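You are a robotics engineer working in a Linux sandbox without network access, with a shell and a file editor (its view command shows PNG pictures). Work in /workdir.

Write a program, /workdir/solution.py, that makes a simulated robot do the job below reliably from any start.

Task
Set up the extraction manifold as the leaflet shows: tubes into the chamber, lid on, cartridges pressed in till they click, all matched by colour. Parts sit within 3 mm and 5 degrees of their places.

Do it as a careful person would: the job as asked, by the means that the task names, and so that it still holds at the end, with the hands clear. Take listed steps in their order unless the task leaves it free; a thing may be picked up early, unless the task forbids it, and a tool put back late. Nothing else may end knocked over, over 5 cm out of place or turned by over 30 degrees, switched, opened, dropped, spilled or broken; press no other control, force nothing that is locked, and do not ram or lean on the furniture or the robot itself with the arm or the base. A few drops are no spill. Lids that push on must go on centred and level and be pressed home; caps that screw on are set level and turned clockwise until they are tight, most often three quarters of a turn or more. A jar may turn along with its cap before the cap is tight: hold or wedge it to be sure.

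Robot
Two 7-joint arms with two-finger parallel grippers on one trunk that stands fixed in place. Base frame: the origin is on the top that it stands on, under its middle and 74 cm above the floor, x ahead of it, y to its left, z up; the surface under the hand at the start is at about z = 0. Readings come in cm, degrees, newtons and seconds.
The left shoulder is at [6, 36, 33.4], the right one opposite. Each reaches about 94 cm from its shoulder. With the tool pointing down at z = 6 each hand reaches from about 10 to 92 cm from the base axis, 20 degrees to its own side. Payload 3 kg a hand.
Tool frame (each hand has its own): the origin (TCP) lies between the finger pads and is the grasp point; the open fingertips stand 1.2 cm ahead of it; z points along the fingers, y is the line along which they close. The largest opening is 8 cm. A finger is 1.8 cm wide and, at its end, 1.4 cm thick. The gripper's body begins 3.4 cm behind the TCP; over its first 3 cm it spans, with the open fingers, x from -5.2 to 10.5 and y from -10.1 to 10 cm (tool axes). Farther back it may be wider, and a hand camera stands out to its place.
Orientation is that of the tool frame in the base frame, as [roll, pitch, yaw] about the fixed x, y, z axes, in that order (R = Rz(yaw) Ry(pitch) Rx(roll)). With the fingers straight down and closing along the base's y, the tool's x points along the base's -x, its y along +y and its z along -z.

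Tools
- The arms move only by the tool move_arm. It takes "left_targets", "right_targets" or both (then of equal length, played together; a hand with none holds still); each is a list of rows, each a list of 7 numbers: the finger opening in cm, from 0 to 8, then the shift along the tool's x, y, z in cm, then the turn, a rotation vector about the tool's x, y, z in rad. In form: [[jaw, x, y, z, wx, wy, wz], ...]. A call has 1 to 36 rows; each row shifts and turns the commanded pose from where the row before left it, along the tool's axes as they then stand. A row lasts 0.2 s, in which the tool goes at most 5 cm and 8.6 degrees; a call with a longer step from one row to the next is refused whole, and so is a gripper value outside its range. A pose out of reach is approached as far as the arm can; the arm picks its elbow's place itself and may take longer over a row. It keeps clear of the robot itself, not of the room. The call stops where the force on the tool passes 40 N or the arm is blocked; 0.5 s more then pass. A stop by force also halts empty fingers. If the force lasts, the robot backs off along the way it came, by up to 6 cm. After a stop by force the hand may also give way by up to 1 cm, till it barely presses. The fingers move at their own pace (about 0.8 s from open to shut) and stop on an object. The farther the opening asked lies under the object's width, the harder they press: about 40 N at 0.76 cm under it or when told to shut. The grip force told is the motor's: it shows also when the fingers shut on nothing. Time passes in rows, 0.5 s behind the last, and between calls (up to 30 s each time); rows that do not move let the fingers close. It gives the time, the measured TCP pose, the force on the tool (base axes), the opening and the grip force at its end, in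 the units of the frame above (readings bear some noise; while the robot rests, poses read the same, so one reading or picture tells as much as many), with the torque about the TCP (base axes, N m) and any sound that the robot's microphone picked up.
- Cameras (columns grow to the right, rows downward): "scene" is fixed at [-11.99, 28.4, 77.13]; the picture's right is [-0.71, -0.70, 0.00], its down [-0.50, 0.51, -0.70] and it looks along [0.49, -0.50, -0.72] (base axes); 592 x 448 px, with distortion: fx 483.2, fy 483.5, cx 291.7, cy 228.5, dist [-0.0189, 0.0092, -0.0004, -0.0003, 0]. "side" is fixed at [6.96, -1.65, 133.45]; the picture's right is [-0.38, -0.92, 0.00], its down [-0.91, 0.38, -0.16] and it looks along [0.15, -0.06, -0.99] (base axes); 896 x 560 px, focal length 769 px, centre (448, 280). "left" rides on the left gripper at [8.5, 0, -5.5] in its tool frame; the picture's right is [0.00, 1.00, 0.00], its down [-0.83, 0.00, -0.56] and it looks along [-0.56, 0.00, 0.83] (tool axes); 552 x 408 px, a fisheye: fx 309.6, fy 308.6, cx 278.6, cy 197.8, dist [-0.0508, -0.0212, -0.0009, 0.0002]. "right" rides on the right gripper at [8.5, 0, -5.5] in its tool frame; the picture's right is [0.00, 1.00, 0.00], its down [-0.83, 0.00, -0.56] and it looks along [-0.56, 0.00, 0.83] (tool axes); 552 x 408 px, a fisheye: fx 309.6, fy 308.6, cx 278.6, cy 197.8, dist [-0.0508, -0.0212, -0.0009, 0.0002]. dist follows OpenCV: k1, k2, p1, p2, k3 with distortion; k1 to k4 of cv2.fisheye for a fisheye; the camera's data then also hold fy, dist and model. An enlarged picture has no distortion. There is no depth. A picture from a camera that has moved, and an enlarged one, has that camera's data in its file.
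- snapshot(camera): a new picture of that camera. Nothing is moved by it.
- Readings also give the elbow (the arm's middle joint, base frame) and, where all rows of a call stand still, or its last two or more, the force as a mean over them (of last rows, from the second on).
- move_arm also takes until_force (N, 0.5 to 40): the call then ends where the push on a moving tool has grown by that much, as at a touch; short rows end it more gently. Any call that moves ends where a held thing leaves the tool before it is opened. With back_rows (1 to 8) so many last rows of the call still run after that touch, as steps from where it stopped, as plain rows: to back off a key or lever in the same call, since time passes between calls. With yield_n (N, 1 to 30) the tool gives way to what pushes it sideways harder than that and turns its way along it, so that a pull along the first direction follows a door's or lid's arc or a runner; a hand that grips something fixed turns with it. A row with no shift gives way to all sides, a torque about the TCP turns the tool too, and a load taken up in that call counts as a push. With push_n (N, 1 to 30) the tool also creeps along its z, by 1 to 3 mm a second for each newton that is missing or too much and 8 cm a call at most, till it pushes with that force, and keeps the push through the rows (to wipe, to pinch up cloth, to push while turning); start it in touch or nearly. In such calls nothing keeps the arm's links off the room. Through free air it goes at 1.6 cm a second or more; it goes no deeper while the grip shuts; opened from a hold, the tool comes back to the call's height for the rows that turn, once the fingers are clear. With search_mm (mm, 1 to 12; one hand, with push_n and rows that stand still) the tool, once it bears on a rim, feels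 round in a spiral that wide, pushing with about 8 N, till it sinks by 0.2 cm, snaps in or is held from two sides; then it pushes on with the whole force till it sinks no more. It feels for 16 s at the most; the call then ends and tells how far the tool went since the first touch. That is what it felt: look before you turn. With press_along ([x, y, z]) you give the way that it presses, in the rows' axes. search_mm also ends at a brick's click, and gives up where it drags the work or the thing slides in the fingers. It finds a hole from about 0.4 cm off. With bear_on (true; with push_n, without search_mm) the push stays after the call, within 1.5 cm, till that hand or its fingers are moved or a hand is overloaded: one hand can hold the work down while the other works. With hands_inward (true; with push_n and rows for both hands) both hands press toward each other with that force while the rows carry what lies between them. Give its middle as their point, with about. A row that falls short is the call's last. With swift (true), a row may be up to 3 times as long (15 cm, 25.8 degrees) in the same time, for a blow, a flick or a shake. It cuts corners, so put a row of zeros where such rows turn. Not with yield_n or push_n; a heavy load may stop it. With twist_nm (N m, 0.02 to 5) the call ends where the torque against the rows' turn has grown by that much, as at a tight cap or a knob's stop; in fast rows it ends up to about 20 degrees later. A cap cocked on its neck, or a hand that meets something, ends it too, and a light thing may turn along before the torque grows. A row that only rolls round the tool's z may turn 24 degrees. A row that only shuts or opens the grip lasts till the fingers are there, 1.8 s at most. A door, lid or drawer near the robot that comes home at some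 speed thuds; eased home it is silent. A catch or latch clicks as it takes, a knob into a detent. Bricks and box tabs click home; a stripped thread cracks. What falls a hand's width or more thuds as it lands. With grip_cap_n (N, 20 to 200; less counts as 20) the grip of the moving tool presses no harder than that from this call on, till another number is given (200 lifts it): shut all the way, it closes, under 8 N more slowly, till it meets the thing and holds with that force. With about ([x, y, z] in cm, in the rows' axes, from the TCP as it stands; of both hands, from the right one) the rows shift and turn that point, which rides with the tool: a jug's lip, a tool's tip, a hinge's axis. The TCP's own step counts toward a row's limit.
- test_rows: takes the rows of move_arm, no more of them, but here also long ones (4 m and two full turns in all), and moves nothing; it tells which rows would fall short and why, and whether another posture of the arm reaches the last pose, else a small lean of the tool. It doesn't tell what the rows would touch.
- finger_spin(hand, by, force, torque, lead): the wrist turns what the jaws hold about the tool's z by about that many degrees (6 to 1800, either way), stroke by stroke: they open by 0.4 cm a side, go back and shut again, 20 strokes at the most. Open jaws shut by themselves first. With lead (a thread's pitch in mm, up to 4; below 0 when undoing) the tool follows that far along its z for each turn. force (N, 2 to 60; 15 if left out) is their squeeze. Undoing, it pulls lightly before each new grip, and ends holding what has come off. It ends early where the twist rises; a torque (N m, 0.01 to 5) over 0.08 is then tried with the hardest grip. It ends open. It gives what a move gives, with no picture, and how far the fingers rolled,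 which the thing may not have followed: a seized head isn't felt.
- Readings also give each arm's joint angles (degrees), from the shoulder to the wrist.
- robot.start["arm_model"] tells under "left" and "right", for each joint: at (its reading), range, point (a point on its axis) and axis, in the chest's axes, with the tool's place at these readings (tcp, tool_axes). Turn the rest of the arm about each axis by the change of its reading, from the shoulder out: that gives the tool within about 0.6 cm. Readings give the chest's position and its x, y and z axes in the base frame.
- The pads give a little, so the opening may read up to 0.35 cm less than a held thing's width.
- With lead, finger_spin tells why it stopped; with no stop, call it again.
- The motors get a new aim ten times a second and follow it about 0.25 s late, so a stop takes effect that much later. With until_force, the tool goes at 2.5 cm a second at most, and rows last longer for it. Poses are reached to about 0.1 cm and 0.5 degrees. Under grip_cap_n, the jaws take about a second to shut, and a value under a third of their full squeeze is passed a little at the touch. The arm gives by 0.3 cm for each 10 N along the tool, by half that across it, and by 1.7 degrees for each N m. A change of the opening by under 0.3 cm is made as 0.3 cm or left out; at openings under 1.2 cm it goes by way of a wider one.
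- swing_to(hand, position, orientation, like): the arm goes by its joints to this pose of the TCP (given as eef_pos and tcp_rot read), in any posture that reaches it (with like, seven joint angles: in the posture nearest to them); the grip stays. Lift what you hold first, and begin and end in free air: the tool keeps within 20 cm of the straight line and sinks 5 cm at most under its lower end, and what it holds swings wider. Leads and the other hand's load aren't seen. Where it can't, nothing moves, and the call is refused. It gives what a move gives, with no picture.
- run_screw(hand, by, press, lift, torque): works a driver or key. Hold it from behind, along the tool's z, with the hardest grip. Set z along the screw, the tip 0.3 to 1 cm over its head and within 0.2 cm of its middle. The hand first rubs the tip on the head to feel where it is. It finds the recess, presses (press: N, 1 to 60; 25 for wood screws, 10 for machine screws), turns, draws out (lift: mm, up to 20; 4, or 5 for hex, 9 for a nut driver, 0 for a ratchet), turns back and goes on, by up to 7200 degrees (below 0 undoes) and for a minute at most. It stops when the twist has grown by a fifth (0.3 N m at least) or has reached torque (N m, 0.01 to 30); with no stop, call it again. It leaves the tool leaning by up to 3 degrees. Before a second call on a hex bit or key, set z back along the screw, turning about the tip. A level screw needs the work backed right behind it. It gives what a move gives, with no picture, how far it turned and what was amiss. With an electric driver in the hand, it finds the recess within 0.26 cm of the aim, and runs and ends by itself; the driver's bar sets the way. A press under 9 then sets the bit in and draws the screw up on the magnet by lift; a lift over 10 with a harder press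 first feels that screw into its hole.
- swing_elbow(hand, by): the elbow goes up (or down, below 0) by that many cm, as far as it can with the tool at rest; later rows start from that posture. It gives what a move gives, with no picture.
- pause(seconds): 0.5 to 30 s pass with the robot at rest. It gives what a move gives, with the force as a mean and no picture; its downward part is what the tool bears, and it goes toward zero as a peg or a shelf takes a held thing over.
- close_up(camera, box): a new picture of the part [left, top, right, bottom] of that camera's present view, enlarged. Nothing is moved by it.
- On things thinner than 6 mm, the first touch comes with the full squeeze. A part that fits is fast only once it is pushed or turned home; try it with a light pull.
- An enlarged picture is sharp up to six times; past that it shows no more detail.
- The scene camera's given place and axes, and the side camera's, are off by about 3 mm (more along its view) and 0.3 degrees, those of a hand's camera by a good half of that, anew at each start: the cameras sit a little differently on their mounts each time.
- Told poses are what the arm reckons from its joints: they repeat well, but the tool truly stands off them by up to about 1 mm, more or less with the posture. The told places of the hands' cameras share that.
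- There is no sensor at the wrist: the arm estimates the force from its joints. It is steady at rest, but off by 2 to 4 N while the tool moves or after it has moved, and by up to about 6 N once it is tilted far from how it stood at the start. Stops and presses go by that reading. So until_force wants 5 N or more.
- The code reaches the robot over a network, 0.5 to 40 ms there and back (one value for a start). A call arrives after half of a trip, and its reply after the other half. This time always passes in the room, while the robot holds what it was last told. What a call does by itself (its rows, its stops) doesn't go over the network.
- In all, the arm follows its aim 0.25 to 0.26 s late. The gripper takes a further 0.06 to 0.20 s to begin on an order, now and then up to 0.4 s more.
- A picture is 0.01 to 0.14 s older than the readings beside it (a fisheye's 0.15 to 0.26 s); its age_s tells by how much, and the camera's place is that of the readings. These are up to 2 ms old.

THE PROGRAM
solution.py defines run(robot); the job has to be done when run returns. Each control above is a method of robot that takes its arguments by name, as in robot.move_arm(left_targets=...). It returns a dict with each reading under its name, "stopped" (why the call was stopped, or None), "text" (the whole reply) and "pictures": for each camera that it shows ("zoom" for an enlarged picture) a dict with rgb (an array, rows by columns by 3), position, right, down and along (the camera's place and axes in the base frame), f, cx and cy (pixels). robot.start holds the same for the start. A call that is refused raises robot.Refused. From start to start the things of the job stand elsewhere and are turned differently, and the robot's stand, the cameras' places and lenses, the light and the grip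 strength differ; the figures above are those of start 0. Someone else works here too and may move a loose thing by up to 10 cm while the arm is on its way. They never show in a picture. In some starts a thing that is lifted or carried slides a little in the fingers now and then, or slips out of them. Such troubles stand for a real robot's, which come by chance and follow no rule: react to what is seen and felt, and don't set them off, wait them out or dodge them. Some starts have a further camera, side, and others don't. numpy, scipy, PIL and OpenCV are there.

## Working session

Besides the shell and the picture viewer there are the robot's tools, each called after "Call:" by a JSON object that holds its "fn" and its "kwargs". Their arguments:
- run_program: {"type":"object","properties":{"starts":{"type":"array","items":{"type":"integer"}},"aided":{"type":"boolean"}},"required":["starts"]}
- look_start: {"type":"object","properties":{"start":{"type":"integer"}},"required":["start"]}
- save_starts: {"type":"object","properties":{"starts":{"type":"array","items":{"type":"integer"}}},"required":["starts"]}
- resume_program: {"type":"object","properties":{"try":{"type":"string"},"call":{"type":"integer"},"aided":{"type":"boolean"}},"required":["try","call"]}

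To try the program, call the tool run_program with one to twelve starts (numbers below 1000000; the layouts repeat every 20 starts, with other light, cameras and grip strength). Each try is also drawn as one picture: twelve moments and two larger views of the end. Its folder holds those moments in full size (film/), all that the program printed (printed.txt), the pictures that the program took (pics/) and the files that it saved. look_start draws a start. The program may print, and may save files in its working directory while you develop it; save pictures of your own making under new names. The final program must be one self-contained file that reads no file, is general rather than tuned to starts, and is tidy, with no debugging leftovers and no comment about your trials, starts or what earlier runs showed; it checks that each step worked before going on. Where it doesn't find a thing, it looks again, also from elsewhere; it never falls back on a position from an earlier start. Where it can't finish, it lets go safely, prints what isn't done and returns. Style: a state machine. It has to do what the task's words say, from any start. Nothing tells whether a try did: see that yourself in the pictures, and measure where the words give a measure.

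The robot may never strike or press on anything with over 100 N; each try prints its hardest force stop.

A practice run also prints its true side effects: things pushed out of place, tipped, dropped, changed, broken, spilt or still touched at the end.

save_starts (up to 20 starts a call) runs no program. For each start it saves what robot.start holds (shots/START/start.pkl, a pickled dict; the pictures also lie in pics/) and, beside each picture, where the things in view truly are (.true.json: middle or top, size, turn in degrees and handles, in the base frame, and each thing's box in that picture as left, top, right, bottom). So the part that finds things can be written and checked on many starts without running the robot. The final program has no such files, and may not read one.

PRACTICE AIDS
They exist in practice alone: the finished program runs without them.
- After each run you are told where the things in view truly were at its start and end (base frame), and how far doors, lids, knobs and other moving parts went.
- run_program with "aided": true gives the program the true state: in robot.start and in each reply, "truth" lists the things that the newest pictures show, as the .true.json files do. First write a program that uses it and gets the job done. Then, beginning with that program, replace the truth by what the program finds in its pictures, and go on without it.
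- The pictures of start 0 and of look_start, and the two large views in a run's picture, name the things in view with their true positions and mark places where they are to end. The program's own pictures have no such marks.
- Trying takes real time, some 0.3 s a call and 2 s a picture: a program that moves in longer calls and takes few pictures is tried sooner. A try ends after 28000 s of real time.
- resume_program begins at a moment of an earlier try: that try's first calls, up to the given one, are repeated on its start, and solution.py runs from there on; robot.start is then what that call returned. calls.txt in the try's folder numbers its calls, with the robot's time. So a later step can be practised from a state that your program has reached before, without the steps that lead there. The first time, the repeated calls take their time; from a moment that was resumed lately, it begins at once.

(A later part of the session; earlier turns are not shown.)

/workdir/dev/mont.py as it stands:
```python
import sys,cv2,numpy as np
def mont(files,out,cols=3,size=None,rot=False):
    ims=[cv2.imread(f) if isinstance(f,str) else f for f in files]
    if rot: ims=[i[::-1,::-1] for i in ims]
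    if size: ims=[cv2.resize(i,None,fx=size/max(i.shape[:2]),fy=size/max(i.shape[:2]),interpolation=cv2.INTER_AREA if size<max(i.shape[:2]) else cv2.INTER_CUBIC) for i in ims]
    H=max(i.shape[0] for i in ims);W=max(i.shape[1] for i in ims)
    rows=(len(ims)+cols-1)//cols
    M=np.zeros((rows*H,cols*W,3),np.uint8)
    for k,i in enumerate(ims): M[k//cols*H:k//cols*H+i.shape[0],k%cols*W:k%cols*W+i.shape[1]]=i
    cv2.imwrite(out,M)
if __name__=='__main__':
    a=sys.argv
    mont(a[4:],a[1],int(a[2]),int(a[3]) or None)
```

```bash
cd /workdir && cat src/h_bench.py src/i_plans.py
```

```text
# --------------------------------------------------------------------------- the bench

FIXTURES = [box((-20, 120), (-100, 100), (-10, 0)), box((-5, 8), (-5, 5), (0, 70)),
            cylinder(9.5, 0, 40, 6, 36), cylinder(9.5, 0, 40, 6, -36)]


class Bench:
    """What is known of the things on the bench."""

    def __init__(self):
        self.chamber, self.lid = Chamber('chamber'), Lid('lid')
        self.leaflet = Leaflet('leaflet')
        self.tubes = [Tube(f'{colour} tube', colour) for colour in COLOURS]
        self.cartridges = [Cartridge(f'{colour} cartridge', colour) for colour in COLOURS]
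        self.tray, self.holder = Tray('tray'), Holder('tube holder')
        self.parts = [*self.tubes, self.lid, *self.cartridges]
        self.things = [self.chamber, self.leaflet, self.tray, self.holder, *self.parts]
        self.placed, self.done = set(), set()

    def due(self):
        """The parts of the first step that is not finished."""
        for step in (self.tubes, [self.lid], self.cartridges):
            if left := [part for part in step if part not in self.done]:
                return left
        return []

    def base(self):
        """What shows where the manifold stands."""
        return self.lid if self.lid in self.done else self.chamber

    def seat(self, part):
        """Where a part belongs."""
        if part is self.lid:
            return self.chamber.pose @ shift(0, 0, part.SEAT)
        base = self.lid if part in self.cartridges else self.chamber
        return base.pose @ shift(PLACES[part.colour], 0, part.SEAT)

    def misfit(self, part):
        """How far a part's middle is from its place, and by how much it leans."""
        seat = self.seat(part)
        offset = apply(part.pose, part.MIDDLE) - apply(seat, part.MIDDLE)
        return np.linalg.norm(offset), tilt_between(part.pose, seat)

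    def obstacles(self, *but):
        return FIXTURES + [s for thing in self.things if thing not in but for s in thing.body()]

    def occluders(self, thing):
        return [s for other in self.things if other.opaque and other is not thing
                for s in other.body()]

    def deck(self):
        """The height of the tallest loose thing, wherever it may stand by now."""
        if self.placed & set(self.cartridges):
            return Lid.SEAT + Cartridge.SEAT
        return Lid.SEAT + Lid.PORT if self.lid in self.placed else Chamber.RIM

    def guesses(self, thing, pictures):
        screen = self.leaflet.body()
        if thing is self.chamber:
            heights = thing.RACK, Tube.SEAT + Tube.MIDDLE[2]
            return [pose for z in heights for pose in row_guesses(pictures, 0, z, screen)]
        if thing is self.lid:
            levels = [(z, 3.3) for z in (0, Board.TOP, 2.0, thing.SEAT, thing.SEAT + 0.6)]
            if thing in self.done:
                levels = [(thing.SEAT, 3.3), (thing.SEAT, Cartridge.SEAT + Cartridge.MIDDLE[2])]
            return [pose for level in levels for pose in row_guesses(pictures, *level, screen)]
        if isinstance(thing, Board):
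            return board_guesses(pictures, thing, self.tray.body() if thing is self.holder else [])
        return rod_guesses(pictures, thing, screen + self.look_alikes(thing))

    def look_alikes(self, rod):
        """The solids of other things that bear the colour of this tube or cartridge."""
        twin = self.cartridges[COLOURS.index(rod.colour)]
        likes = [(self.lid, cylinder(1.0, 2.3, 3.9, PLACES[rod.colour])),
                 (self.chamber, box((-9.3, 9.3), (-4.3, 4.3), (0, Chamber.RIM))),
                 (twin, cylinder(1.1, -4, -0.8))]
        return [solid.moved(thing.pose) for thing, solid in likes
                if thing is not rod and thing.pose is not None]

    def locate(self, thing, pictures, afresh=False):
        """Finds a thing where it was last, or afresh anywhere in the pictures."""
        guesses = [] if thing.pose is None else [thing.pose]
        if afresh:
            guesses += self.guesses(thing, pictures)
        taken = self.look_alikes(thing) if afresh and isinstance(thing, Rod) else []
        pose = best_fit(thing, guesses, pictures, self.occluders(thing), taken)
        if pose is not None:
            self.put(thing, pose)
        return pose is not None

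    def put(self, thing, pose):
        """Notes a thing's pose; what is already assembled goes with it."""
        thing.pose = pose
        if thing is self.lid and thing in self.done:
            self.chamber.pose = flat(*pose[:2, 3], 0, yaw_of(pose))
        if thing in (self.chamber, self.lid):
            for part in self.done - {self.lid}:
                part.pose = self.seat(part)

    def read(self, pictures, held=None):
        """Finds everything afresh; what the pictures do not show is forgotten."""
        find_leaflet(self.leaflet, pictures)
        loose = [part for part in (self.lid, *self.cartridges, *self.tubes)
                 if part not in self.done and part is not held]
        for thing in (self.tray, self.holder, *loose):
            thing.pose = None
        for thing in (self.base(), *loose, self.tray, self.holder):
            if not self.locate(thing, pictures, afresh=True):
                thing.pose = None


# --------------------------------------------------------------------------- planning

LEANS = (0, 10, -10, 20, -20, 30, -30, -40)
RUN_UP, HEADROOM, STAND_OFF = 2.5, 2.0, 6.0
REGRIP_COST = 7.0

Pick = collections.namedtuple('Pick', 'arm part grip opening width regrip')


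def cheapest(options, surcharge=lambda option: 0):
    """The cheapest of the (cost, option) pairs, once the options' surcharges are added."""
    best = np.inf, None
    for cost, option in sorted(options, key=lambda pair: pair[0]):
        if cost >= best[0]:
            break
        cost += surcharge(option)
        if cost < best[0]:
            best = cost, option
    return best


def crowding(skins, poses, solids):
    """A cost that grows as the skins, at these poses, come near to the solids."""
    rooms = {}
    for skin, pose in itertools.product(skins, poses):
        points = apply(pose, skin)
        for solid in near(solids, points, 1.0):
            rooms[solid] = min(rooms.get(solid, 1.0), solid.distance(points).min())
            if rooms[solid] < 0.05:
                return np.inf
    return sum(0.4 / room - 0.4 for room in rooms.values())


def leaning(lean):
    return (lean / 16) ** 2


def from_the_top(grip):
    return grip[2, 2] < -0.7


def lying_grips(rod):
    """Cost, grip, opening and width of the ways to take a lying rod from above."""
    above = np.degrees(np.arctan2(-rod.pose[2, 1], -rod.pose[2, 0]))
    for roll, side, back in itertools.product((0, 10, -10, 20, -20), (1, -1), (0.5, 0.65, 0.8)):
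        spun = turn('z', above + roll + 90 - 90 * side)
        cost = leaning(roll) + 20 * (back - 0.5) ** 2
        for depth, tilt, opening in itertools.product(
                (1.2, 1.8, 2.4, 3.0, 3.7, 4.2, 4.8, 5.4, 5.9), (75, 90, 105), (2.8, 2.3)):
            grip = drawn_back(spun @ pointing_down((0, 0, -depth), 0, side * tilt), back)
            more = leaning(tilt - 90) / 2 + min(1.0, (depth - 4.6) ** 2 / 2) + 2 * (2.8 - opening)
            yield cost + more, grip, opening, rod.WIDTH
        endways = spun @ pointing_down((0, 0, -rod.LENGTH / 2), 0, side * 90) @ turn('z', 90)
        yield cost + 3, drawn_back(endways, back), 8.0, rod.LENGTH


class Planner:
    """Chooses which hand takes a part and how, and how it is handed over and put in."""

    def __init__(self, bench, arms):
        self.bench, self.arms = bench, arms
        self.shunned = []

    def shun(self, arm, tool):
        """Notes a pose that went badly, so that others are preferred."""
        self.shunned.append((arm, tool))

    def other(self, arm):
        return self.arms[1 - self.arms.index(arm)]

    def aloft(self, pose, skin):
        """The pose raised so far that the skin passes over all loose things."""
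        lowest = apply(pose, skin)[:, 2].min()
        return raised(pose, max(0.0, self.bench.deck() + HEADROOM - lowest))

    def strain(self, arm, tool, lift):
        """How awkward it is to reach a pose from that far above."""
        strain = arm.kinematics.solve(tool)[1]
        if strain < np.inf:
            strain = max(strain, arm.kinematics.solve(raised(tool, lift))[1])
        return strain + sum(3.0 for other, pose in self.shunned if other is arm
                            and np.hypot(*(pose - tool)[:2, 3]) < 2 and gap(pose, tool)[1] < 12)

    def taking(self, pick, obstacles):
        """The cost of bringing the hand to a part, shutting it and lifting."""
        tool = pick.part.pose @ pick.grip
        start = drawn_back(tool, RUN_UP)
        way_in = [tool, drawn_back(tool, RUN_UP / 2), *(raised(start, z) for z in (0, 3, 7))]
        cost = crowding([finger_skin(pick.opening), PALM_SKIN], way_in, obstacles)
        if cost < np.inf:
            cost += crowding([finger_skin(pick.width)], [tool, raised(tool, 2)], obstacles) / 3
        if cost < np.inf:
            cost += self.strain(pick.arm, tool, self.bench.deck() + HEADROOM + 7 - tool[2, 3])
        return cost

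    def placing(self, arm, part, held):
        """The cost of putting a held part in, and the best spin of it about its own axis."""
        seat = self.bench.seat(part)
        obstacles, occluders = self.bench.obstacles(part), self.bench.occluders(part)
        lift = self.bench.deck() + HEADROOM - apply(seat, part.skin)[:, 2].min()
        watched = apply(seat, [(x, y, z) for x in (-1, 1) for y in (-1, 1) for z in (-6, -4)])

        def surcharge(spin):
            tool = seat @ turn('z', spin) @ inv(held)
            cost = crowding([finger_skin(part.OPEN_TO_LEAVE), PALM_SKIN],
                            [raised(tool, z) for z in (0, 1, 3)], obstacles)
            if isinstance(part, Cartridge):
                eye = (raised(tool, 1.5) @ arm.mount)[:3, 3]
                cost += 3 * np.any([s.hides(eye, watched) for s in occluders], axis=0).mean()
            return cost + self.strain(arm, tool, lift) if cost < np.inf else cost

        return cheapest([(0.0, spin) for spin in part.SPINS], surcharge)

    def direct(self, arm, part):
        """The best way for one hand to take a part from the top and put it in."""
        best, obstacles = (np.inf, None), self.bench.obstacles(part)
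        for lean in LEANS:
            for grip in part.top_grips(lean) if leaning(lean) < best[0] else ():
                cost = leaning(lean) + self.placing(arm, part, inv(grip))[0]
                picks = [(cost, Pick(arm, part, turn('z', spin) @ grip, part.OPEN_TO_TAKE,
                                     part.WIDTH, False)) for spin in part.SPINS if cost < best[0]]
                best = cheapest([best, cheapest(picks, lambda pick: self.taking(pick, obstacles))])
        return best

    def receiving(self, arm, rod):
        """The cost and the grip with which a hand best takes a rod over and puts it in."""
        options = [(leaning(lean), grip) for lean in LEANS for grip in rod.top_grips(lean)]
        return cheapest(options, lambda grip: self.placing(arm, rod, inv(grip))[0])

    def meeting(self, giver, rod, held, grip):
        """The cost of handing a rod over, and the giver's and the taker's poses for it."""
        taker = self.other(giver)
        giving_hand = PALM + finger_solids(rod.WIDTH)
        offsets = [held @ turn('z', spin) @ grip for spin in range(0, 360, 30)]
        offsets = [(crowding([finger_skin(rod.OPEN_TO_TAKE), finger_skin(rod.WIDTH), PALM_SKIN],
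                             [offset, drawn_back(offset, RUN_UP)], giving_hand), offset)
                   for offset in offsets]
        if min(cost for cost, _ in offsets) == np.inf:
            return np.inf, None
        height, side = self.bench.deck() + HEADROOM + 7, np.sign(held[0, 2])
        options = []
        for x, y, yaw, slant in itertools.product((27, 35), (-9, 0, 9), (-30, 0, 30), (30, 45, 60)):
            giving = pointing_down((x, y, height), yaw + 90 * side * giver.side, -side * slant)
            options.append((self.openness(giver, giving), giving))
        meetings = []
        for cost, giving in sorted(options, key=lambda pair: pair[0])[:8]:
            cost, taking = cheapest([(cost + more, giving @ offset) for more, offset in offsets],
                                    lambda pose: self.openness(taker, pose))
            meetings.append((cost, (giving, taking)))
        return cheapest(meetings)

    def openness(self, arm, tool):
        """The strain of working at a pose in free air; endless where things are near."""
        poses = tool, drawn_back(tool, STAND_OFF)
        strain = max(arm.kinematics.solve(pose)[1] for pose in poses)
        points = np.vstack([apply(pose, PALM_SKIN) for pose in poses])
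        clear = strain < np.inf and clearance(points, self.bench.obstacles()) > HEADROOM
        return strain if clear else np.inf

    def lying(self, rod):
        """The best way to take a lying rod: to hand it over, or else to regrip it elsewhere."""
        obstacles = near(self.bench.obstacles(rod), rod.pose[None, :3, 3], 22)
        receiving = {arm: self.receiving(self.other(arm), rod) for arm in self.arms}

        @functools.cache
        def onward(arm, depth, tilt):
            cost, grip = receiving[arm]
            held = inv(drawn_back(pointing_down((0, 0, -depth), 0, tilt), 0.6))
            return cost + self.meeting(arm, rod, held, grip)[0] if cost < np.inf else cost

        def surcharge(pick):
            cost = self.taking(pick, obstacles)
            if cost == np.inf or pick.regrip:
                return cost
            mouth = inv(pick.grip)[:3, 2]
            tilt = np.degrees(np.arctan2(-mouth[0], -mouth[2]))
            return cost + onward(pick.arm, round(-pick.grip[2, 3] * 2) / 2, round(tilt))

        options = []
        for (cost, grip, opening, width), arm in itertools.product(lying_grips(rod), self.arms):
            options.append((cost + REGRIP_COST, Pick(arm, rod, grip, opening, width, True)))
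            if width == rod.WIDTH and grip[2, 3] < -3.3:
                options.append((cost, Pick(arm, rod, grip, opening, width, False)))
        return cheapest(options, surcharge)

    def pick(self, part):
        """The cost of the best way to fetch a part, and that way."""
        if part.pose[2, 2] > 0.8:
            return cheapest([self.direct(arm, part) for arm in self.arms])
        return self.lying(part) if isinstance(part, Rod) else (np.inf, None)

    def clear_spot(self, arm):
        """A tool pose at which the held part touches the bench, with room to take it anew."""
        attitude, skin = np.eye(4), arm.skin()
        if from_the_top(inv(arm.held)):
            attitude[:3, :3] = arm.held[:3, :3].T
        else:
            attitude[:3, :3] = Rotation.align_vectors(
                [[1, 0, 0], UP], [arm.held[:3, 2], -UP], [1000, 1])[0].as_matrix()
            anew = pointing_down(apply(attitude @ arm.held, [0, 0, -4.6]) + 0.6 * UP)
            skin = np.vstack([skin, apply(inv(attitude) @ anew, hand_skin(arm.part.OPEN_TO_TAKE))])
        height = -apply(attitude, arm.skin())[:, 2].min()
        obstacles = self.bench.obstacles(arm.part)[1:]
        places = np.array(list(itertools.product(range(18, 43, 2), range(-42, 43, 2))))
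        order = np.argsort(np.linalg.norm(places - arm.pose[:2, 3], axis=1) + abs(places[:, 1]) / 2)
        for room in (2.0, 1.0):
            for x, y in places[order]:
                if clearance(np.array([x, y, 0.5]), obstacles, 5) < room + 1.5:
                    continue
                for tool in (flat(x, y, height, yaw) @ attitude for yaw in range(0, 360, 30)):
                    if (clearance(apply(tool, skin), obstacles) > room
                            and self.strain(arm, tool, self.bench.deck() + HEADROOM) < 2):
                        return tool
        return None
```

```bash
cd /workdir && cat src/j_pilot.py src/k_job.py dev/hooks.py dev/lib.py
```

```text
# --------------------------------------------------------------------------- travelling

SURVEY_WINDOW = [130, 0, 426, 290]
SURVEY_ROUNDS = [(34, 90), (24, 65), (41, 110)]


class Pilot:
    """Takes the hands from place to place, over the things on the bench."""

    def __init__(self, bench, planner):
        self.bench, self.planner = bench, planner

    def rise(self, arm):
        above = self.planner.aloft(arm.pose, arm.skin())
        if not arm.is_at(above, 0.5):
            arm.follow([above], 1.5)

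    def sweep(self, arm, goal, posture):
        """Follows the straight line between two postures, raised wherever it is too low."""
        skin, change = arm.skin(), posture - arm.joints
        tall = self.bench.leaflet.body() + self.planner.other(arm).body()
        distance, angle = gap(arm.pose, goal)
        count = int(np.abs(change).max() / 6) + 2 if distance > 13 or angle > 20 else 2
        path = []
        for pose in arm.kinematics.chain(arm.joints + np.linspace(0 * change, change, count))[0][1:-1]:
            pose = self.planner.aloft(pose, skin)
            lifts = (z for z in range(25) if clearance(apply(raised(pose, z), skin), tall) > 1)
            path.append(raised(pose, next(lifts, 0)))
        if arm.follow(path + [goal], 4.0 if arm.part is None else 3.0)['stopped']:
            raise Trouble(f'the {arm.hand} arm was stopped on its way')

    def park(self, arm):
        if not arm.parked:
            self.rise(arm)
            self.sweep(arm, arm.kinematics.chain(RESTING)[0], RESTING)
            arm.parked = True

    def travel(self, arm, goal, opening=None, alone=True):
        """Takes a hand to a pose in free air, with the other out of the way unless it is needed."""
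        if alone:
            self.park(self.planner.other(arm))
        self.rise(arm)
        if opening is not None and arm.part is None:
            arm.opening = opening
        posture = arm.kinematics.solve(goal, arm.joints)[0]
        if posture is not None:
            self.sweep(arm, goal, posture)
            if not arm.is_at(goal) and alone:
                high = raised(goal, 10)
                arm.follow([raised(arm.pose, 10)])
                arm.swing(high, posture)
                arm.follow([goal])
        if not arm.is_at(goal):
            self.planner.shun(arm, goal)
            raise Trouble(f'the {arm.hand} hand does not get where it is needed')

    def two_views(self, arm, hover, points, margin=1.0):
        """Pictures of the points from both sides of a pose."""
        pictures, skin = [], hand_skin(8.0)
        for side in (1, -1):
            steps = [self.planner.aloft(hover @ shift(0, side * y, -2), skin) for y in (5, 3, 1)]
            free = (pose for pose in steps if arm.kinematics.solve(pose)[1] < 4
                    and clearance(apply(pose, skin), self.bench.leaflet.body()) > 1)
            self.travel(arm, next(free, hover), 8.0)
            pictures.append(arm.look(points, margin))
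        return pictures

    def overview(self, arm, x, yaw):
        """Pictures of the bench from a row of places across it."""
        shots = []
        for y in (46, 26, 6, -14):
            pose = pointing_down((x, arm.side * y, 38), -arm.side * yaw)
            if arm.kinematics.solve(pose)[1] < 3:
                self.travel(arm, pose, 8.0)
                if not arm.calibrated and arm.part is None:
                    arm.calibrate()
                shots.append((arm.zoom(SURVEY_WINDOW), arm.pose))
        if arm.gains is None:
            pixels = np.vstack([data['rgb'].reshape(-1, 3)[::7] for data, _ in shots])
            arm.gains = 140 / np.median(pixels, 0)
        pictures = [arm.develop(*shot) for shot in shots]
        for picture, (_, tool) in zip(pictures, shots if arm.part is not None else ()):
            picture.blockers += placed(arm.part.solids, tool @ arm.held)
        return pictures


# --------------------------------------------------------------------------- the job

State = enum.Enum('State', 'PREPARE SURVEY CHOOSE INSPECT FETCH SET_DOWN HAND_OVER ALIGN INSERT '
                           'CHECK RECOVER GIVE_UP FINISH END')
SETBACKS_A_PART, SETBACKS_IN_ALL = 7, 24


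class Job:
    """The state machine. Each state is a method that gives the next state or raises Trouble."""

    def __init__(self, robot):
        readings = dict(robot.start)
        self.arms = [Arm(robot, hand, readings) for hand in ('right', 'left')]
        self.bench = Bench()
        self.planner = Planner(self.bench, self.arms)
        self.pilot = Pilot(self.bench, self.planner)
        self.arm = self.part = self.pick = self.spin = None
        self.pictures = []
        self.rounds = itertools.cycle(SURVEY_ROUNDS)
        self.setbacks, self.misses = collections.Counter(), collections.Counter()

    def run(self):
        state = State.PREPARE
        while state is not State.END:
            try:
                state = getattr(self, state.name.lower())()
            except Trouble as trouble:
                print(f'{state.name.lower()}: {trouble}')
                state = self.after_trouble(state)
        left = [part.name for part in self.bench.parts if part not in self.bench.done]
        print('Not done: ' + ', '.join(left) + '.' if left else 'The manifold is set up.')

    def after_trouble(self, state):
        if state in (State.GIVE_UP, State.FINISH):
            return State(state.value + 1)
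        self.setbacks[self.part] += 1
        spent = sum(self.setbacks.values()) > SETBACKS_IN_ALL
        return State.GIVE_UP if spent or self.setbacks[self.part] > SETBACKS_A_PART else State.RECOVER

    @property
    def loaded(self):
        return next((arm for arm in self.arms if arm.part is not None), None)

    def prepare(self):
        """Both hands go up and out of the way."""
        for arm in self.arms:
            arm.follow([raised(arm.pose, max(0.0, 48 - arm.pose[2, 3]))])
        for arm in sorted(self.arms, key=lambda arm: -arm.side * arm.pose[1, 3]):
            self.pilot.park(arm)
        return State.SURVEY

    def survey(self):
        """Looks over the whole bench, and again from elsewhere while something is missing."""
        bench, loaded, pictures = self.bench, self.loaded, []
        for _ in SURVEY_ROUNDS:
            view = next(self.rounds)
            for arm in [loaded] if loaded else sorted(self.arms, key=lambda arm: arm.parked):
                pictures += self.pilot.overview(arm, *view)
            bench.read(pictures, loaded and loaded.part)
            wanted = [bench.base()] if loaded else [bench.base(), bench.leaflet, *bench.due()]
            if all(thing.pose is not None for thing in wanted):
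                break
        if bench.base().pose is None:
            raise Trouble('the chamber is not found')
        return State.CHOOSE

    def choose(self):
        """Goes on with what is held, or plans the easiest part of the step that is due."""
        if self.loaded:
            self.arm = self.loaded
            if from_the_top(inv(self.arm.held)):
                return State.ALIGN
            return State.SET_DOWN if self.pick.regrip else State.HAND_OVER
        due = self.bench.due()
        if not due:
            return State.FINISH
        found = [part for part in due if part.pose is not None]
        for group in ([part for part in found if part.pose[2, 2] > 0.8], found):
            self.pick = cheapest([self.planner.pick(part) for part in group])[1]
            if self.pick is not None:
                self.arm, self.part = self.pick.arm, self.pick.part
                return State.INSPECT
        self.part = due[0]
        raise Trouble(f'the {found[0].name} cannot be reached' if found
                      else f'the {due[0].name} is not found')

    def confirm(self, thing, pictures, within):
        """Measures a thing anew; it has to be about where it was."""
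        before = apply(thing.pose, thing.MIDDLE)
        if (not self.bench.locate(thing, pictures)
                or np.linalg.norm(apply(thing.pose, thing.MIDDLE) - before) > within):
            raise Trouble(f'the {thing.name} is not where it was')

    def inspect(self):
        """Measures the part from close by, and for a lying one also what lies round it."""
        bench, part = self.bench, self.part
        lying = not from_the_top(self.pick.grip)
        hover = self.planner.aloft(drawn_back(part.pose @ self.pick.grip, RUN_UP), hand_skin(8.0))
        self.pictures = self.pilot.two_views(self.arm, hover, apply(part.pose, part.skin),
                                             4.0 if lying else 1.5)
        self.confirm(part, self.pictures, 1.0)
        if lying:
            for thing in (bench.tray, *bench.due()):
                if thing is not part and thing.pose is not None:
                    bench.locate(thing, self.pictures)
            self.pick = self.planner.pick(part)[1]
            if self.pick is None:
                raise Trouble(f'the {part.name} cannot be reached')
            self.arm = self.pick.arm
        return State.FETCH

    def fetch(self):
        """Comes down on the part, looks once more, takes it and lifts it."""
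        arm, part, grip, opening, width, _ = self.pick
        start = raised(drawn_back(part.pose @ grip, RUN_UP), 1.0)
        self.pilot.travel(arm, self.planner.aloft(start, hand_skin(opening)), opening)
        arm.creep(start)
        picture = arm.look(apply(part.pose, part.skin))
        self.confirm(part, [picture], 0.6)
        self.confirm(part, self.pictures + [picture], 0.6)
        tool = part.pose @ grip
        try:
            arm.creep(drawn_back(tool, RUN_UP), tool)
            arm.grasp(part, width)
        except Trouble:
            self.planner.shun(arm, tool)
            raise
        if isinstance(part, Cartridge) and self.bench.misfit(part)[0] < 1.0:
            return State.INSERT
        arm.follow([raised(arm.pose, 3.0)], 0.6)
        self.pilot.rise(arm)
        return State.CHOOSE

    def set_down(self):
        """Lays what is held on a clear part of the bench."""
        arm = self.loaded
        tool = self.planner.clear_spot(arm)
        if tool is None:
            raise Trouble(f'there is no room to put the {arm.part.name} down')
        self.pilot.travel(arm, self.planner.aloft(tool, arm.skin()))
        arm.creep(raised(tool, 1.2))
        arm.press(1.8, 5, 0.1)
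        arm.release(min(8.0, arm.width + 1.4))
        arm.creep(raised(arm.pose, 3.0))
        self.misses[self.part] += 1
        if self.misses[self.part] > 4:
            raise Trouble(f'no good grip on the {self.part.name} is found')
        return State.CHOOSE

    def hand_over(self):
        """The other hand takes the rod from the top, as it has to be held to go in."""
        giver, taker, rod = self.arm, self.planner.other(self.arm), self.part
        grip = self.planner.receiving(taker, rod)[1]
        poses = None if grip is None else self.planner.meeting(giver, rod, giver.held, grip)[1]
        if poses is None or self.setbacks[rod] % 3 == 2:
            return State.SET_DOWN
        giving, taking = poses
        grip = inv(giving @ giver.held) @ taking
        self.pilot.travel(giver, giving)
        self.pilot.travel(taker, drawn_back(taking, STAND_OFF), rod.OPEN_TO_TAKE, alone=False)
        pictures = []
        for arm, other, back in ((giver, taker, None), (taker, giver, None), (taker, giver, 3.2)):
            if back is not None:
                self.measure_offered(rod, pictures, rod.PLAY)
                taker.creep(drawn_back(rod.pose @ grip, back))
            pictures.append(arm.look(apply(rod.pose, rod.skin)))
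            pictures[-1].blockers += other.body()
        self.measure_offered(rod, pictures[1:], (0.15, 0.15, 0.15, 1, 1, 1))
        taker.creep(drawn_back(rod.pose @ grip, RUN_UP), rod.pose @ grip)
        taker.grasp(rod, rod.WIDTH)
        giver.release(rod.OPEN_TO_TAKE)
        giver.follow([drawn_back(giver.pose, STAND_OFF)], 1.0)
        return State.CHOOSE

    def measure_offered(self, rod, pictures, slack):
        pose, share, hits = fit(rod, rod.pose, pictures, np.maximum(slack, 0.15), reach=0.7)
        if not rod.agrees(pose, share, hits, pictures):
            raise Trouble(f'the {rod.name} is not seen in the other hand')
        rod.pose = pose

    def aim(self, height):
        """The tool's pose that holds the part this high over its seat."""
        seat = self.bench.seat(self.part)
        return raised(seat @ turn('z', self.spin) @ inv(self.arm.held), height)

    def sight(self, within):
        """Measures the held part and the manifold in one picture."""
        arm, part, base = self.arm, self.part, self.bench.base()
        picture = arm.look(np.vstack([apply(thing.pose, thing.skin) for thing in (part, base)]))
        arm.refit(picture)
        self.confirm(base, [picture], within)

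    def align(self):
        """Carries the part to the manifold and lines it up just over its seat."""
        arm, part = self.arm, self.part
        self.spin = self.planner.placing(arm, part, arm.held)[1]
        if self.spin is None:
            return State.SET_DOWN
        self.pilot.travel(arm, self.planner.aloft(self.aim(part.VANTAGE), arm.skin()))
        self.sight(1.0)
        arm.creep(self.aim(arm.part.pose[2, 3] - self.bench.seat(part)[2, 3]), self.aim(part.POISE))
        for _ in range(3):
            if part is self.bench.lid:
                arm.refit(arm.look(apply(part.pose, part.skin)))
            else:
                self.sight(0.4)
            foot = apply(inv(self.bench.seat(part)) @ part.pose, part.FOOT)
            if np.hypot(*foot[:2]) < part.TOLERANCE and self.bench.misfit(part)[1] < 1.2:
                break
            arm.creep(self.aim(part.POISE + 0.3), self.aim(part.POISE))
        return State.INSERT

    def height(self):
        return self.part.pose[2, 3] - self.bench.seat(self.part)[2, 3]

    def insert(self):
        """Feels the part into its seat, presses it home, lets go and draws the hand off."""
        arm, part = self.arm, self.part
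        seated = self.press_cartridge() if isinstance(part, Cartridge) else self.lower_part()
        if not seated:
            arm.follow([raised(arm.pose, 1.0)], 0.5)
            self.misses[part] += 1
            if self.misses[part] % 3 == 0:
                raise Trouble(f'the {part.name} does not go in')
            return State.ALIGN
        arm.release(part.OPEN_TO_LEAVE)
        self.bench.placed.add(part)
        arm.creep(raised(arm.pose, 3.5))
        return State.CHECK

    def lower_part(self):
        """Lowers a tube or the lid until it bears; the lid is then pressed down."""
        arm = self.arm
        if not arm.press(self.height() + 0.7, 6, 0.2)['stopped'] or self.height() > 0.4:
            return False
        if self.part is self.bench.lid:
            arm.press(1.2, 22, 0.07)
        return self.height() < (0.22 if self.part is self.bench.lid else 0.4)

    def press_cartridge(self):
        """Finds the port with the tip and presses till it clicks; False where the tip stays out."""
        arm, part = self.arm, self.part
        replies = [arm.press(self.height() + 0.3, 6, 0.07)]
        if self.height() > part.ENTERED:
            down = inv(arm.pose)[:3, :3] @ -UP
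            replies.append(arm.follow([arm.pose] * 3, push_n=20, search_mm=3.5,
                                      press_along=down.tolist()))
            if self.height() > part.ENTERED:
                return False
        for force in (27, 34):
            replies.append(arm.press(self.height() + 1.5, force, 0.07))
            if any('snap' in str(reply.get('heard')) for reply in replies):
                break
        return True

    def check(self):
        """Looks whether the part sits in its place now that the hand has let go."""
        bench, arm, part = self.bench, self.arm, self.part
        base = bench.base()
        self.pilot.rise(arm)
        hover = raised(arm.pose, bench.seat(part)[2, 3] + 5 - arm.pose[2, 3])
        points = np.vstack([apply(thing.pose, thing.skin) for thing in (part, base)])
        pictures = self.pilot.two_views(arm, hover, points)
        if part is not bench.lid:
            self.confirm(base, pictures, 1.0)
        pose, share, hits = fit(part, part.pose, pictures, (0.3, 0.3, 0.3, 3, 3, 1),
                                bench.occluders(part))
        part.pose = pose
        distance, tilt = bench.misfit(part)
        if not part.agrees(pose, share, hits, pictures) or distance > 0.35 or tilt > 5:
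            raise Trouble(f'the {part.name} does not sit in its place')
        bench.done.add(part)
        bench.put(part, pose if part is bench.lid else bench.seat(part))
        return State.CHOOSE

    def recover(self):
        """Draws the hands clear, so that the bench can be looked over again."""
        for arm in sorted(self.arms, key=lambda arm: arm.part is not None):
            if not arm.parked:
                if arm.part is None:
                    arm.follow([drawn_back(arm.pose, 3.5)], 1.0)
                self.pilot.rise(arm)
        return State.SURVEY

    def give_up(self):
        self.recover()
        if self.loaded:
            self.set_down()
        return State.FINISH

    def finish(self):
        for arm in self.arms:
            if arm.part is None:
                self.pilot.park(arm)
        return State.END


def run(robot):
    Job(robot).run()


# ---- DEV HOOKS
import pickle, time, os
np.set_printoptions(precision=2, suppress=True, linewidth=200)
_LOG = open('log.txt', 'w'); _T0 = time.time(); _D = dict(n=0, job=None, truth={}, calls=0)
def _log(*a): print(*a, file=_LOG, flush=True)
def _pp(T): return f"[{T[0,3]:.2f} {T[1,3]:.2f} {T[2,3]:.2f}|z {T[0,2]:.3f} {T[1,2]:.3f} {T[2,2]:.2f}|yaw {yaw_of(T):.1f}]"
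_TN = {Tube: ('collection tube', (0, 0, -3.75)), Cartridge: ('extraction cartridge', (0, 0, -3.65)), Lid: ('manifold lid', (0, 0, 1.8)), Chamber: ('manifold chamber', (1.75, 0, 4.8))}
def _truth(thing, pose):
    if type(thing) not in _TN: return ''
    name, m = _TN[type(thing)]; c = apply(pose, m); v = _D['truth'].get(name)
    if not v: return ''
    x = min(v, key=lambda x: np.linalg.norm(c - x['centre']))
    return f"ERR {c - x['centre']} tilt {tilt_between(pose, np.eye(4)):.1f}/{x['tilt']}"
_call = Arm.call
def _hcall(self, control, **k):
    f = getattr(self.robot, control)
    class P:
        Refused = self.robot.Refused
    def g(**k):
        r = f(**k); _D['calls'] += 1
        if control != 'pause':
            rows = k.get(self.hand + '_targets', [])
            _log(f"   #{_D['calls']} t{r['clock']:.0f} {self.hand[0]} {control if control!='move_arm' else ''} n{len(rows)}", {a: b for a, b in k.items() if 'targets' not in a} or '', np.array(r[self.hand + '_eef_pos']), 'F', r[self.hand + '_ft_force'], 'w', r[self.hand + '_grip_width'], (r['stopped'] or '')[:110], r.get('heard') or '')
        return r
    robot = self.robot; self.robot = P(); setattr(self.robot, control, g)
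    try: return _call(self, control, **k)
    finally: self.robot = robot
Arm.call = _hcall
def _hzoom(self, window):
    if not self.still: self.call('pause', seconds=0.5)
    r = self.robot.close_up(camera=self.hand, box=window); _D['calls'] += 1
    if r.get('truth'):
        _D['truth'] = {}
        for x in r['truth']: _D['truth'].setdefault(x['name'], []).append(x)
    z = dict(r['pictures']['zoom']); z['n'] = _D['calls']; z['truth'] = r.get('truth')
    return z
Arm.zoom = _hzoom
_pinit = Picture.__init__
def _hpinit(self, data, *a, **k):
    _pinit(self, data, *a, **k); self.n = data['n']; self.data = data; self.gains = a[1]
Picture.__init__ = _hpinit
def _save(p):
    if not os.path.exists(f'p{p.n}.pkl'):
        pickle.dump(dict(jpg=cv2.imencode('.jpg', p.data['rgb'], [cv2.IMWRITE_JPEG_QUALITY, 97, cv2.IMWRITE_JPEG_SAMPLING_FACTOR, cv2.IMWRITE_JPEG_SAMPLING_FACTOR_444])[1], data={a: p.data[a] for a in ('f', 'cx', 'cy', 'truth')}, pose=p.pose, gains=p.gains, blockers=[(s.pose, s.half, s.radius) for s in p.blockers]), open(f'p{p.n}.pkl', 'wb'))
_fit = fit; _FITS = []
def fit(thing, guess, pictures, slack, solids=(), reach=0.5):
    r = _fit(thing, guess, pictures, slack, solids, reach)
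    for p in pictures: _save(p)
    if not _D.get('quiet'):
        name = getattr(thing, 'name', 'pads'); d = gap(guess, r[0])
        _log(f"  fit{len(_FITS)} {name} p{[p.n for p in pictures]} share {r[1]:.2f} hits {r[2]:.0f} moved {d[0]:.2f}/{d[1]:.1f}", _pp(r[0]), _truth(thing, r[0]))
        _FITS.append(dict(name=name, guess=guess, pics=[p.n for p in pictures], slack=slack, solids=[(s.pose, s.half, s.radius) for s in solids], reach=reach, result=r, state=_D.get('state'), tool={a.hand: a.pose for a in _D['job'].arms}))
        pickle.dump(_FITS, open('fits.pkl', 'wb'))
    return r
_read = Bench.read
def _hread(self, pictures, *a):
    _D['quiet'] = True; t = time.time(); _read(self, pictures, *a); _D['quiet'] = False
    _log(f'  read {[p.n for p in pictures]} {time.time()-t:.0f}s')
    for th in self.things: _log('    ', th.name, None if th.pose is None else _pp(th.pose))
Bench.read = _hread
def _wrap(name):
    f = getattr(Job, name)
    def g(self):
        _D['job'] = self; _D['state'] = name
        _log(f"== {name.upper()} {getattr(self.part, 'name', '')} #{_D['calls']} real {time.time()-_T0:.0f}")
        try: r = f(self)
        except Trouble as e: _log('!! TROUBLE', name, e); raise
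        if r in (State.INSPECT, State.FETCH):
            k = self.pick; m = inv(k.grip)[:3, 2]
            _log(f"  pick {k.part.name} {k.arm.hand} tilt {np.degrees(np.arctan2(-m[0], -m[2])):.0f} depth {-k.grip[2,3]:.1f} open {k.opening} regrip {k.regrip}", _pp(k.part.pose @ k.grip))
        return r
    setattr(Job, name, g)
for _s in list(State)[:-1]: _wrap(_s.name.lower())
_height = Job.height
def _hheight(self):
    h = _height(self); _log(f'  height {h:.2f}'); return h
Job.height = _hheight
import glob,pickle,sys,os
sys.path.insert(0,'/workdir/dev')
for _f in sorted(glob.glob('/workdir/src/*.py')): exec(compile(open(_f).read(),_f,'exec'))
from mont import mont
np.set_printoptions(precision=3,suppress=True,linewidth=170)
def load(f): return pickle.load(open(f,'rb'))
MOUNT=shift(8.5,0,-5.5)@turn('y',-34.2)@turn('z',90)
def draw(p,items,scale=1,crop=None):
    im=np.clip(p.rgb[:,:,::-1],0,255).astype(np.uint8)
    im=cv2.resize(im,None,fx=scale,fy=scale,interpolation=cv2.INTER_CUBIC);U=[]
    for thing,pose in items:
        t=p.trace(thing,pose,())
        if not len(t[0]):continue
        u=(p.project(t[0])+.5)*scale;U.append(u)
        for a in u: cv2.circle(im,(int(a[0]*4-2),int(a[1]*4-2)),4,(255,0,255),-1,cv2.LINE_AA,2)
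    if crop and U:
        U=np.vstack(U);c=(U.min(0)+U.max(0))/2;r=np.ptp(U,axis=0).max()/2*1.3+10
        im=cv2.resize(cv2.getRectSubPix(im,(int(2*r),int(2*r)),tuple(c)),(crop,crop),interpolation=cv2.INTER_CUBIC)
    return im
def tool_of(read,h):
    T=shift(*read[h+'_eef_pos']);T[:3,:3]=Rotation.from_euler('xyz',read[h+'_tcp_rot'],degrees=True).as_matrix();return T
_M=load('/workdir/dev/mounts.pkl')
def gains_of(s,h):
    return 140/np.median(np.vstack([load(f'/workdir/data/{s}/z{h}{k}.pkl')['pic']['rgb'].reshape(-1,3)[::7] for k in range(3)]),0)
_G={}
def pic(s,n):
    d=load(f'/workdir/data/{s}/{n}.pkl');h=d['hand'][0]
    if (s,h) not in _G:_G[s,h]=gains_of(s,h)
    return Picture(d['pic'],d['tool']@_M[s,h],_G[s,h],placed(finger_solids(d['jaw']),d['tool']))
def truth(s):
    T={}
    for n in('zr0','zr1','zr2','zl0','zl1','zl2','t0'):
        t=load(f'/workdir/data/{s}/{n}.pkl')['truth']
        for k in set(x['name'] for x in t):
            v=[x for x in t if x['name']==k]
            if len(v)>len(T.get(k,[])):T[k]=v
    return T
```

Call:
{"fn": "run_program", "kwargs": {"starts": [0], "aided": true}}

```text
start 0: the program ran to its end; ended at 294 s after 176 calls; force stops 0; side effects: none; picture: runs/014_start0/film.png
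truly, at the start (base frame, cm): manifold chamber middle [34.9, -14.6, 4.8], turned -1.0 degrees; collection tube middle [27.5, 15.6, 4.6], turned -65.0 degrees; collection tube middle [29.4, 11.6, 4.6], turned -65.0 degrees; collection tube middle [31.2, 7.6, 4.6], turned -65.0 degrees; collection tube middle [33.1, 3.7, 4.6], turned -65.0 degrees; manifold lid middle [28.7, -32.7, 2.6], turned -109.0 degrees; extraction cartridge middle [37.2, -28.7, 4.7], turned -109.0 degrees; extraction cartridge middle [35.8, -32.8, 4.7], turned -109.0 degrees; extraction cartridge middle [34.4, -37.0, 4.7], turned -109.0 degrees; extraction cartridge middle [33.0, -41.1, 4.7], turned -109.0 degrees; manifold leaflet middle [58.9, -12.5, 13.3], turned -93.0 degrees; cartridge holder middle [30.2, -33.2, 1.0], turned -109.0 degrees; collection tube holder middle [30.3, 9.6, 1.7], turned -65.0 degrees
truly, at the end (base frame, cm): manifold chamber middle [34.9, -14.6, 4.8], turned -1.0 degrees; collection tube middle [35.2, -14.6, 4.8], turned -140.0 degrees; collection tube middle [27.1, -14.5, 4.8], turned -67.0 degrees; collection tube middle [39.1, -14.7, 4.8], turned 173.0 degrees; collection tube middle [31.1, -14.6, 4.8], turned -120.0 degrees; manifold lid middle [28.7, -32.7, 2.6], turned -109.0 degrees; extraction cartridge middle [37.2, -28.7, 4.7], turned -109.0 degrees; extraction cartridge middle [35.8, -32.8, 4.7], turned -109.0 degrees; extraction cartridge middle [34.4, -37.0, 4.7], turned -109.0 degrees; extraction cartridge middle [33.0, -41.1, 4.7], turned -109.0 degrees
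inspect: the left arm refused a move: it found no way there; nothing moved
survey: the left hand does not get where it is needed
survey: the left hand does not get where it is needed
survey: the left hand does not get where it is needed
survey: the left hand does not get where it is needed
survey: the left hand does not get where it is needed
survey: the left hand does not get where it is needed
survey: the left hand does not get where it is needed
Not done: lid, blue cartridge, green cartridge, yellow cartridge, red cartridge.
```

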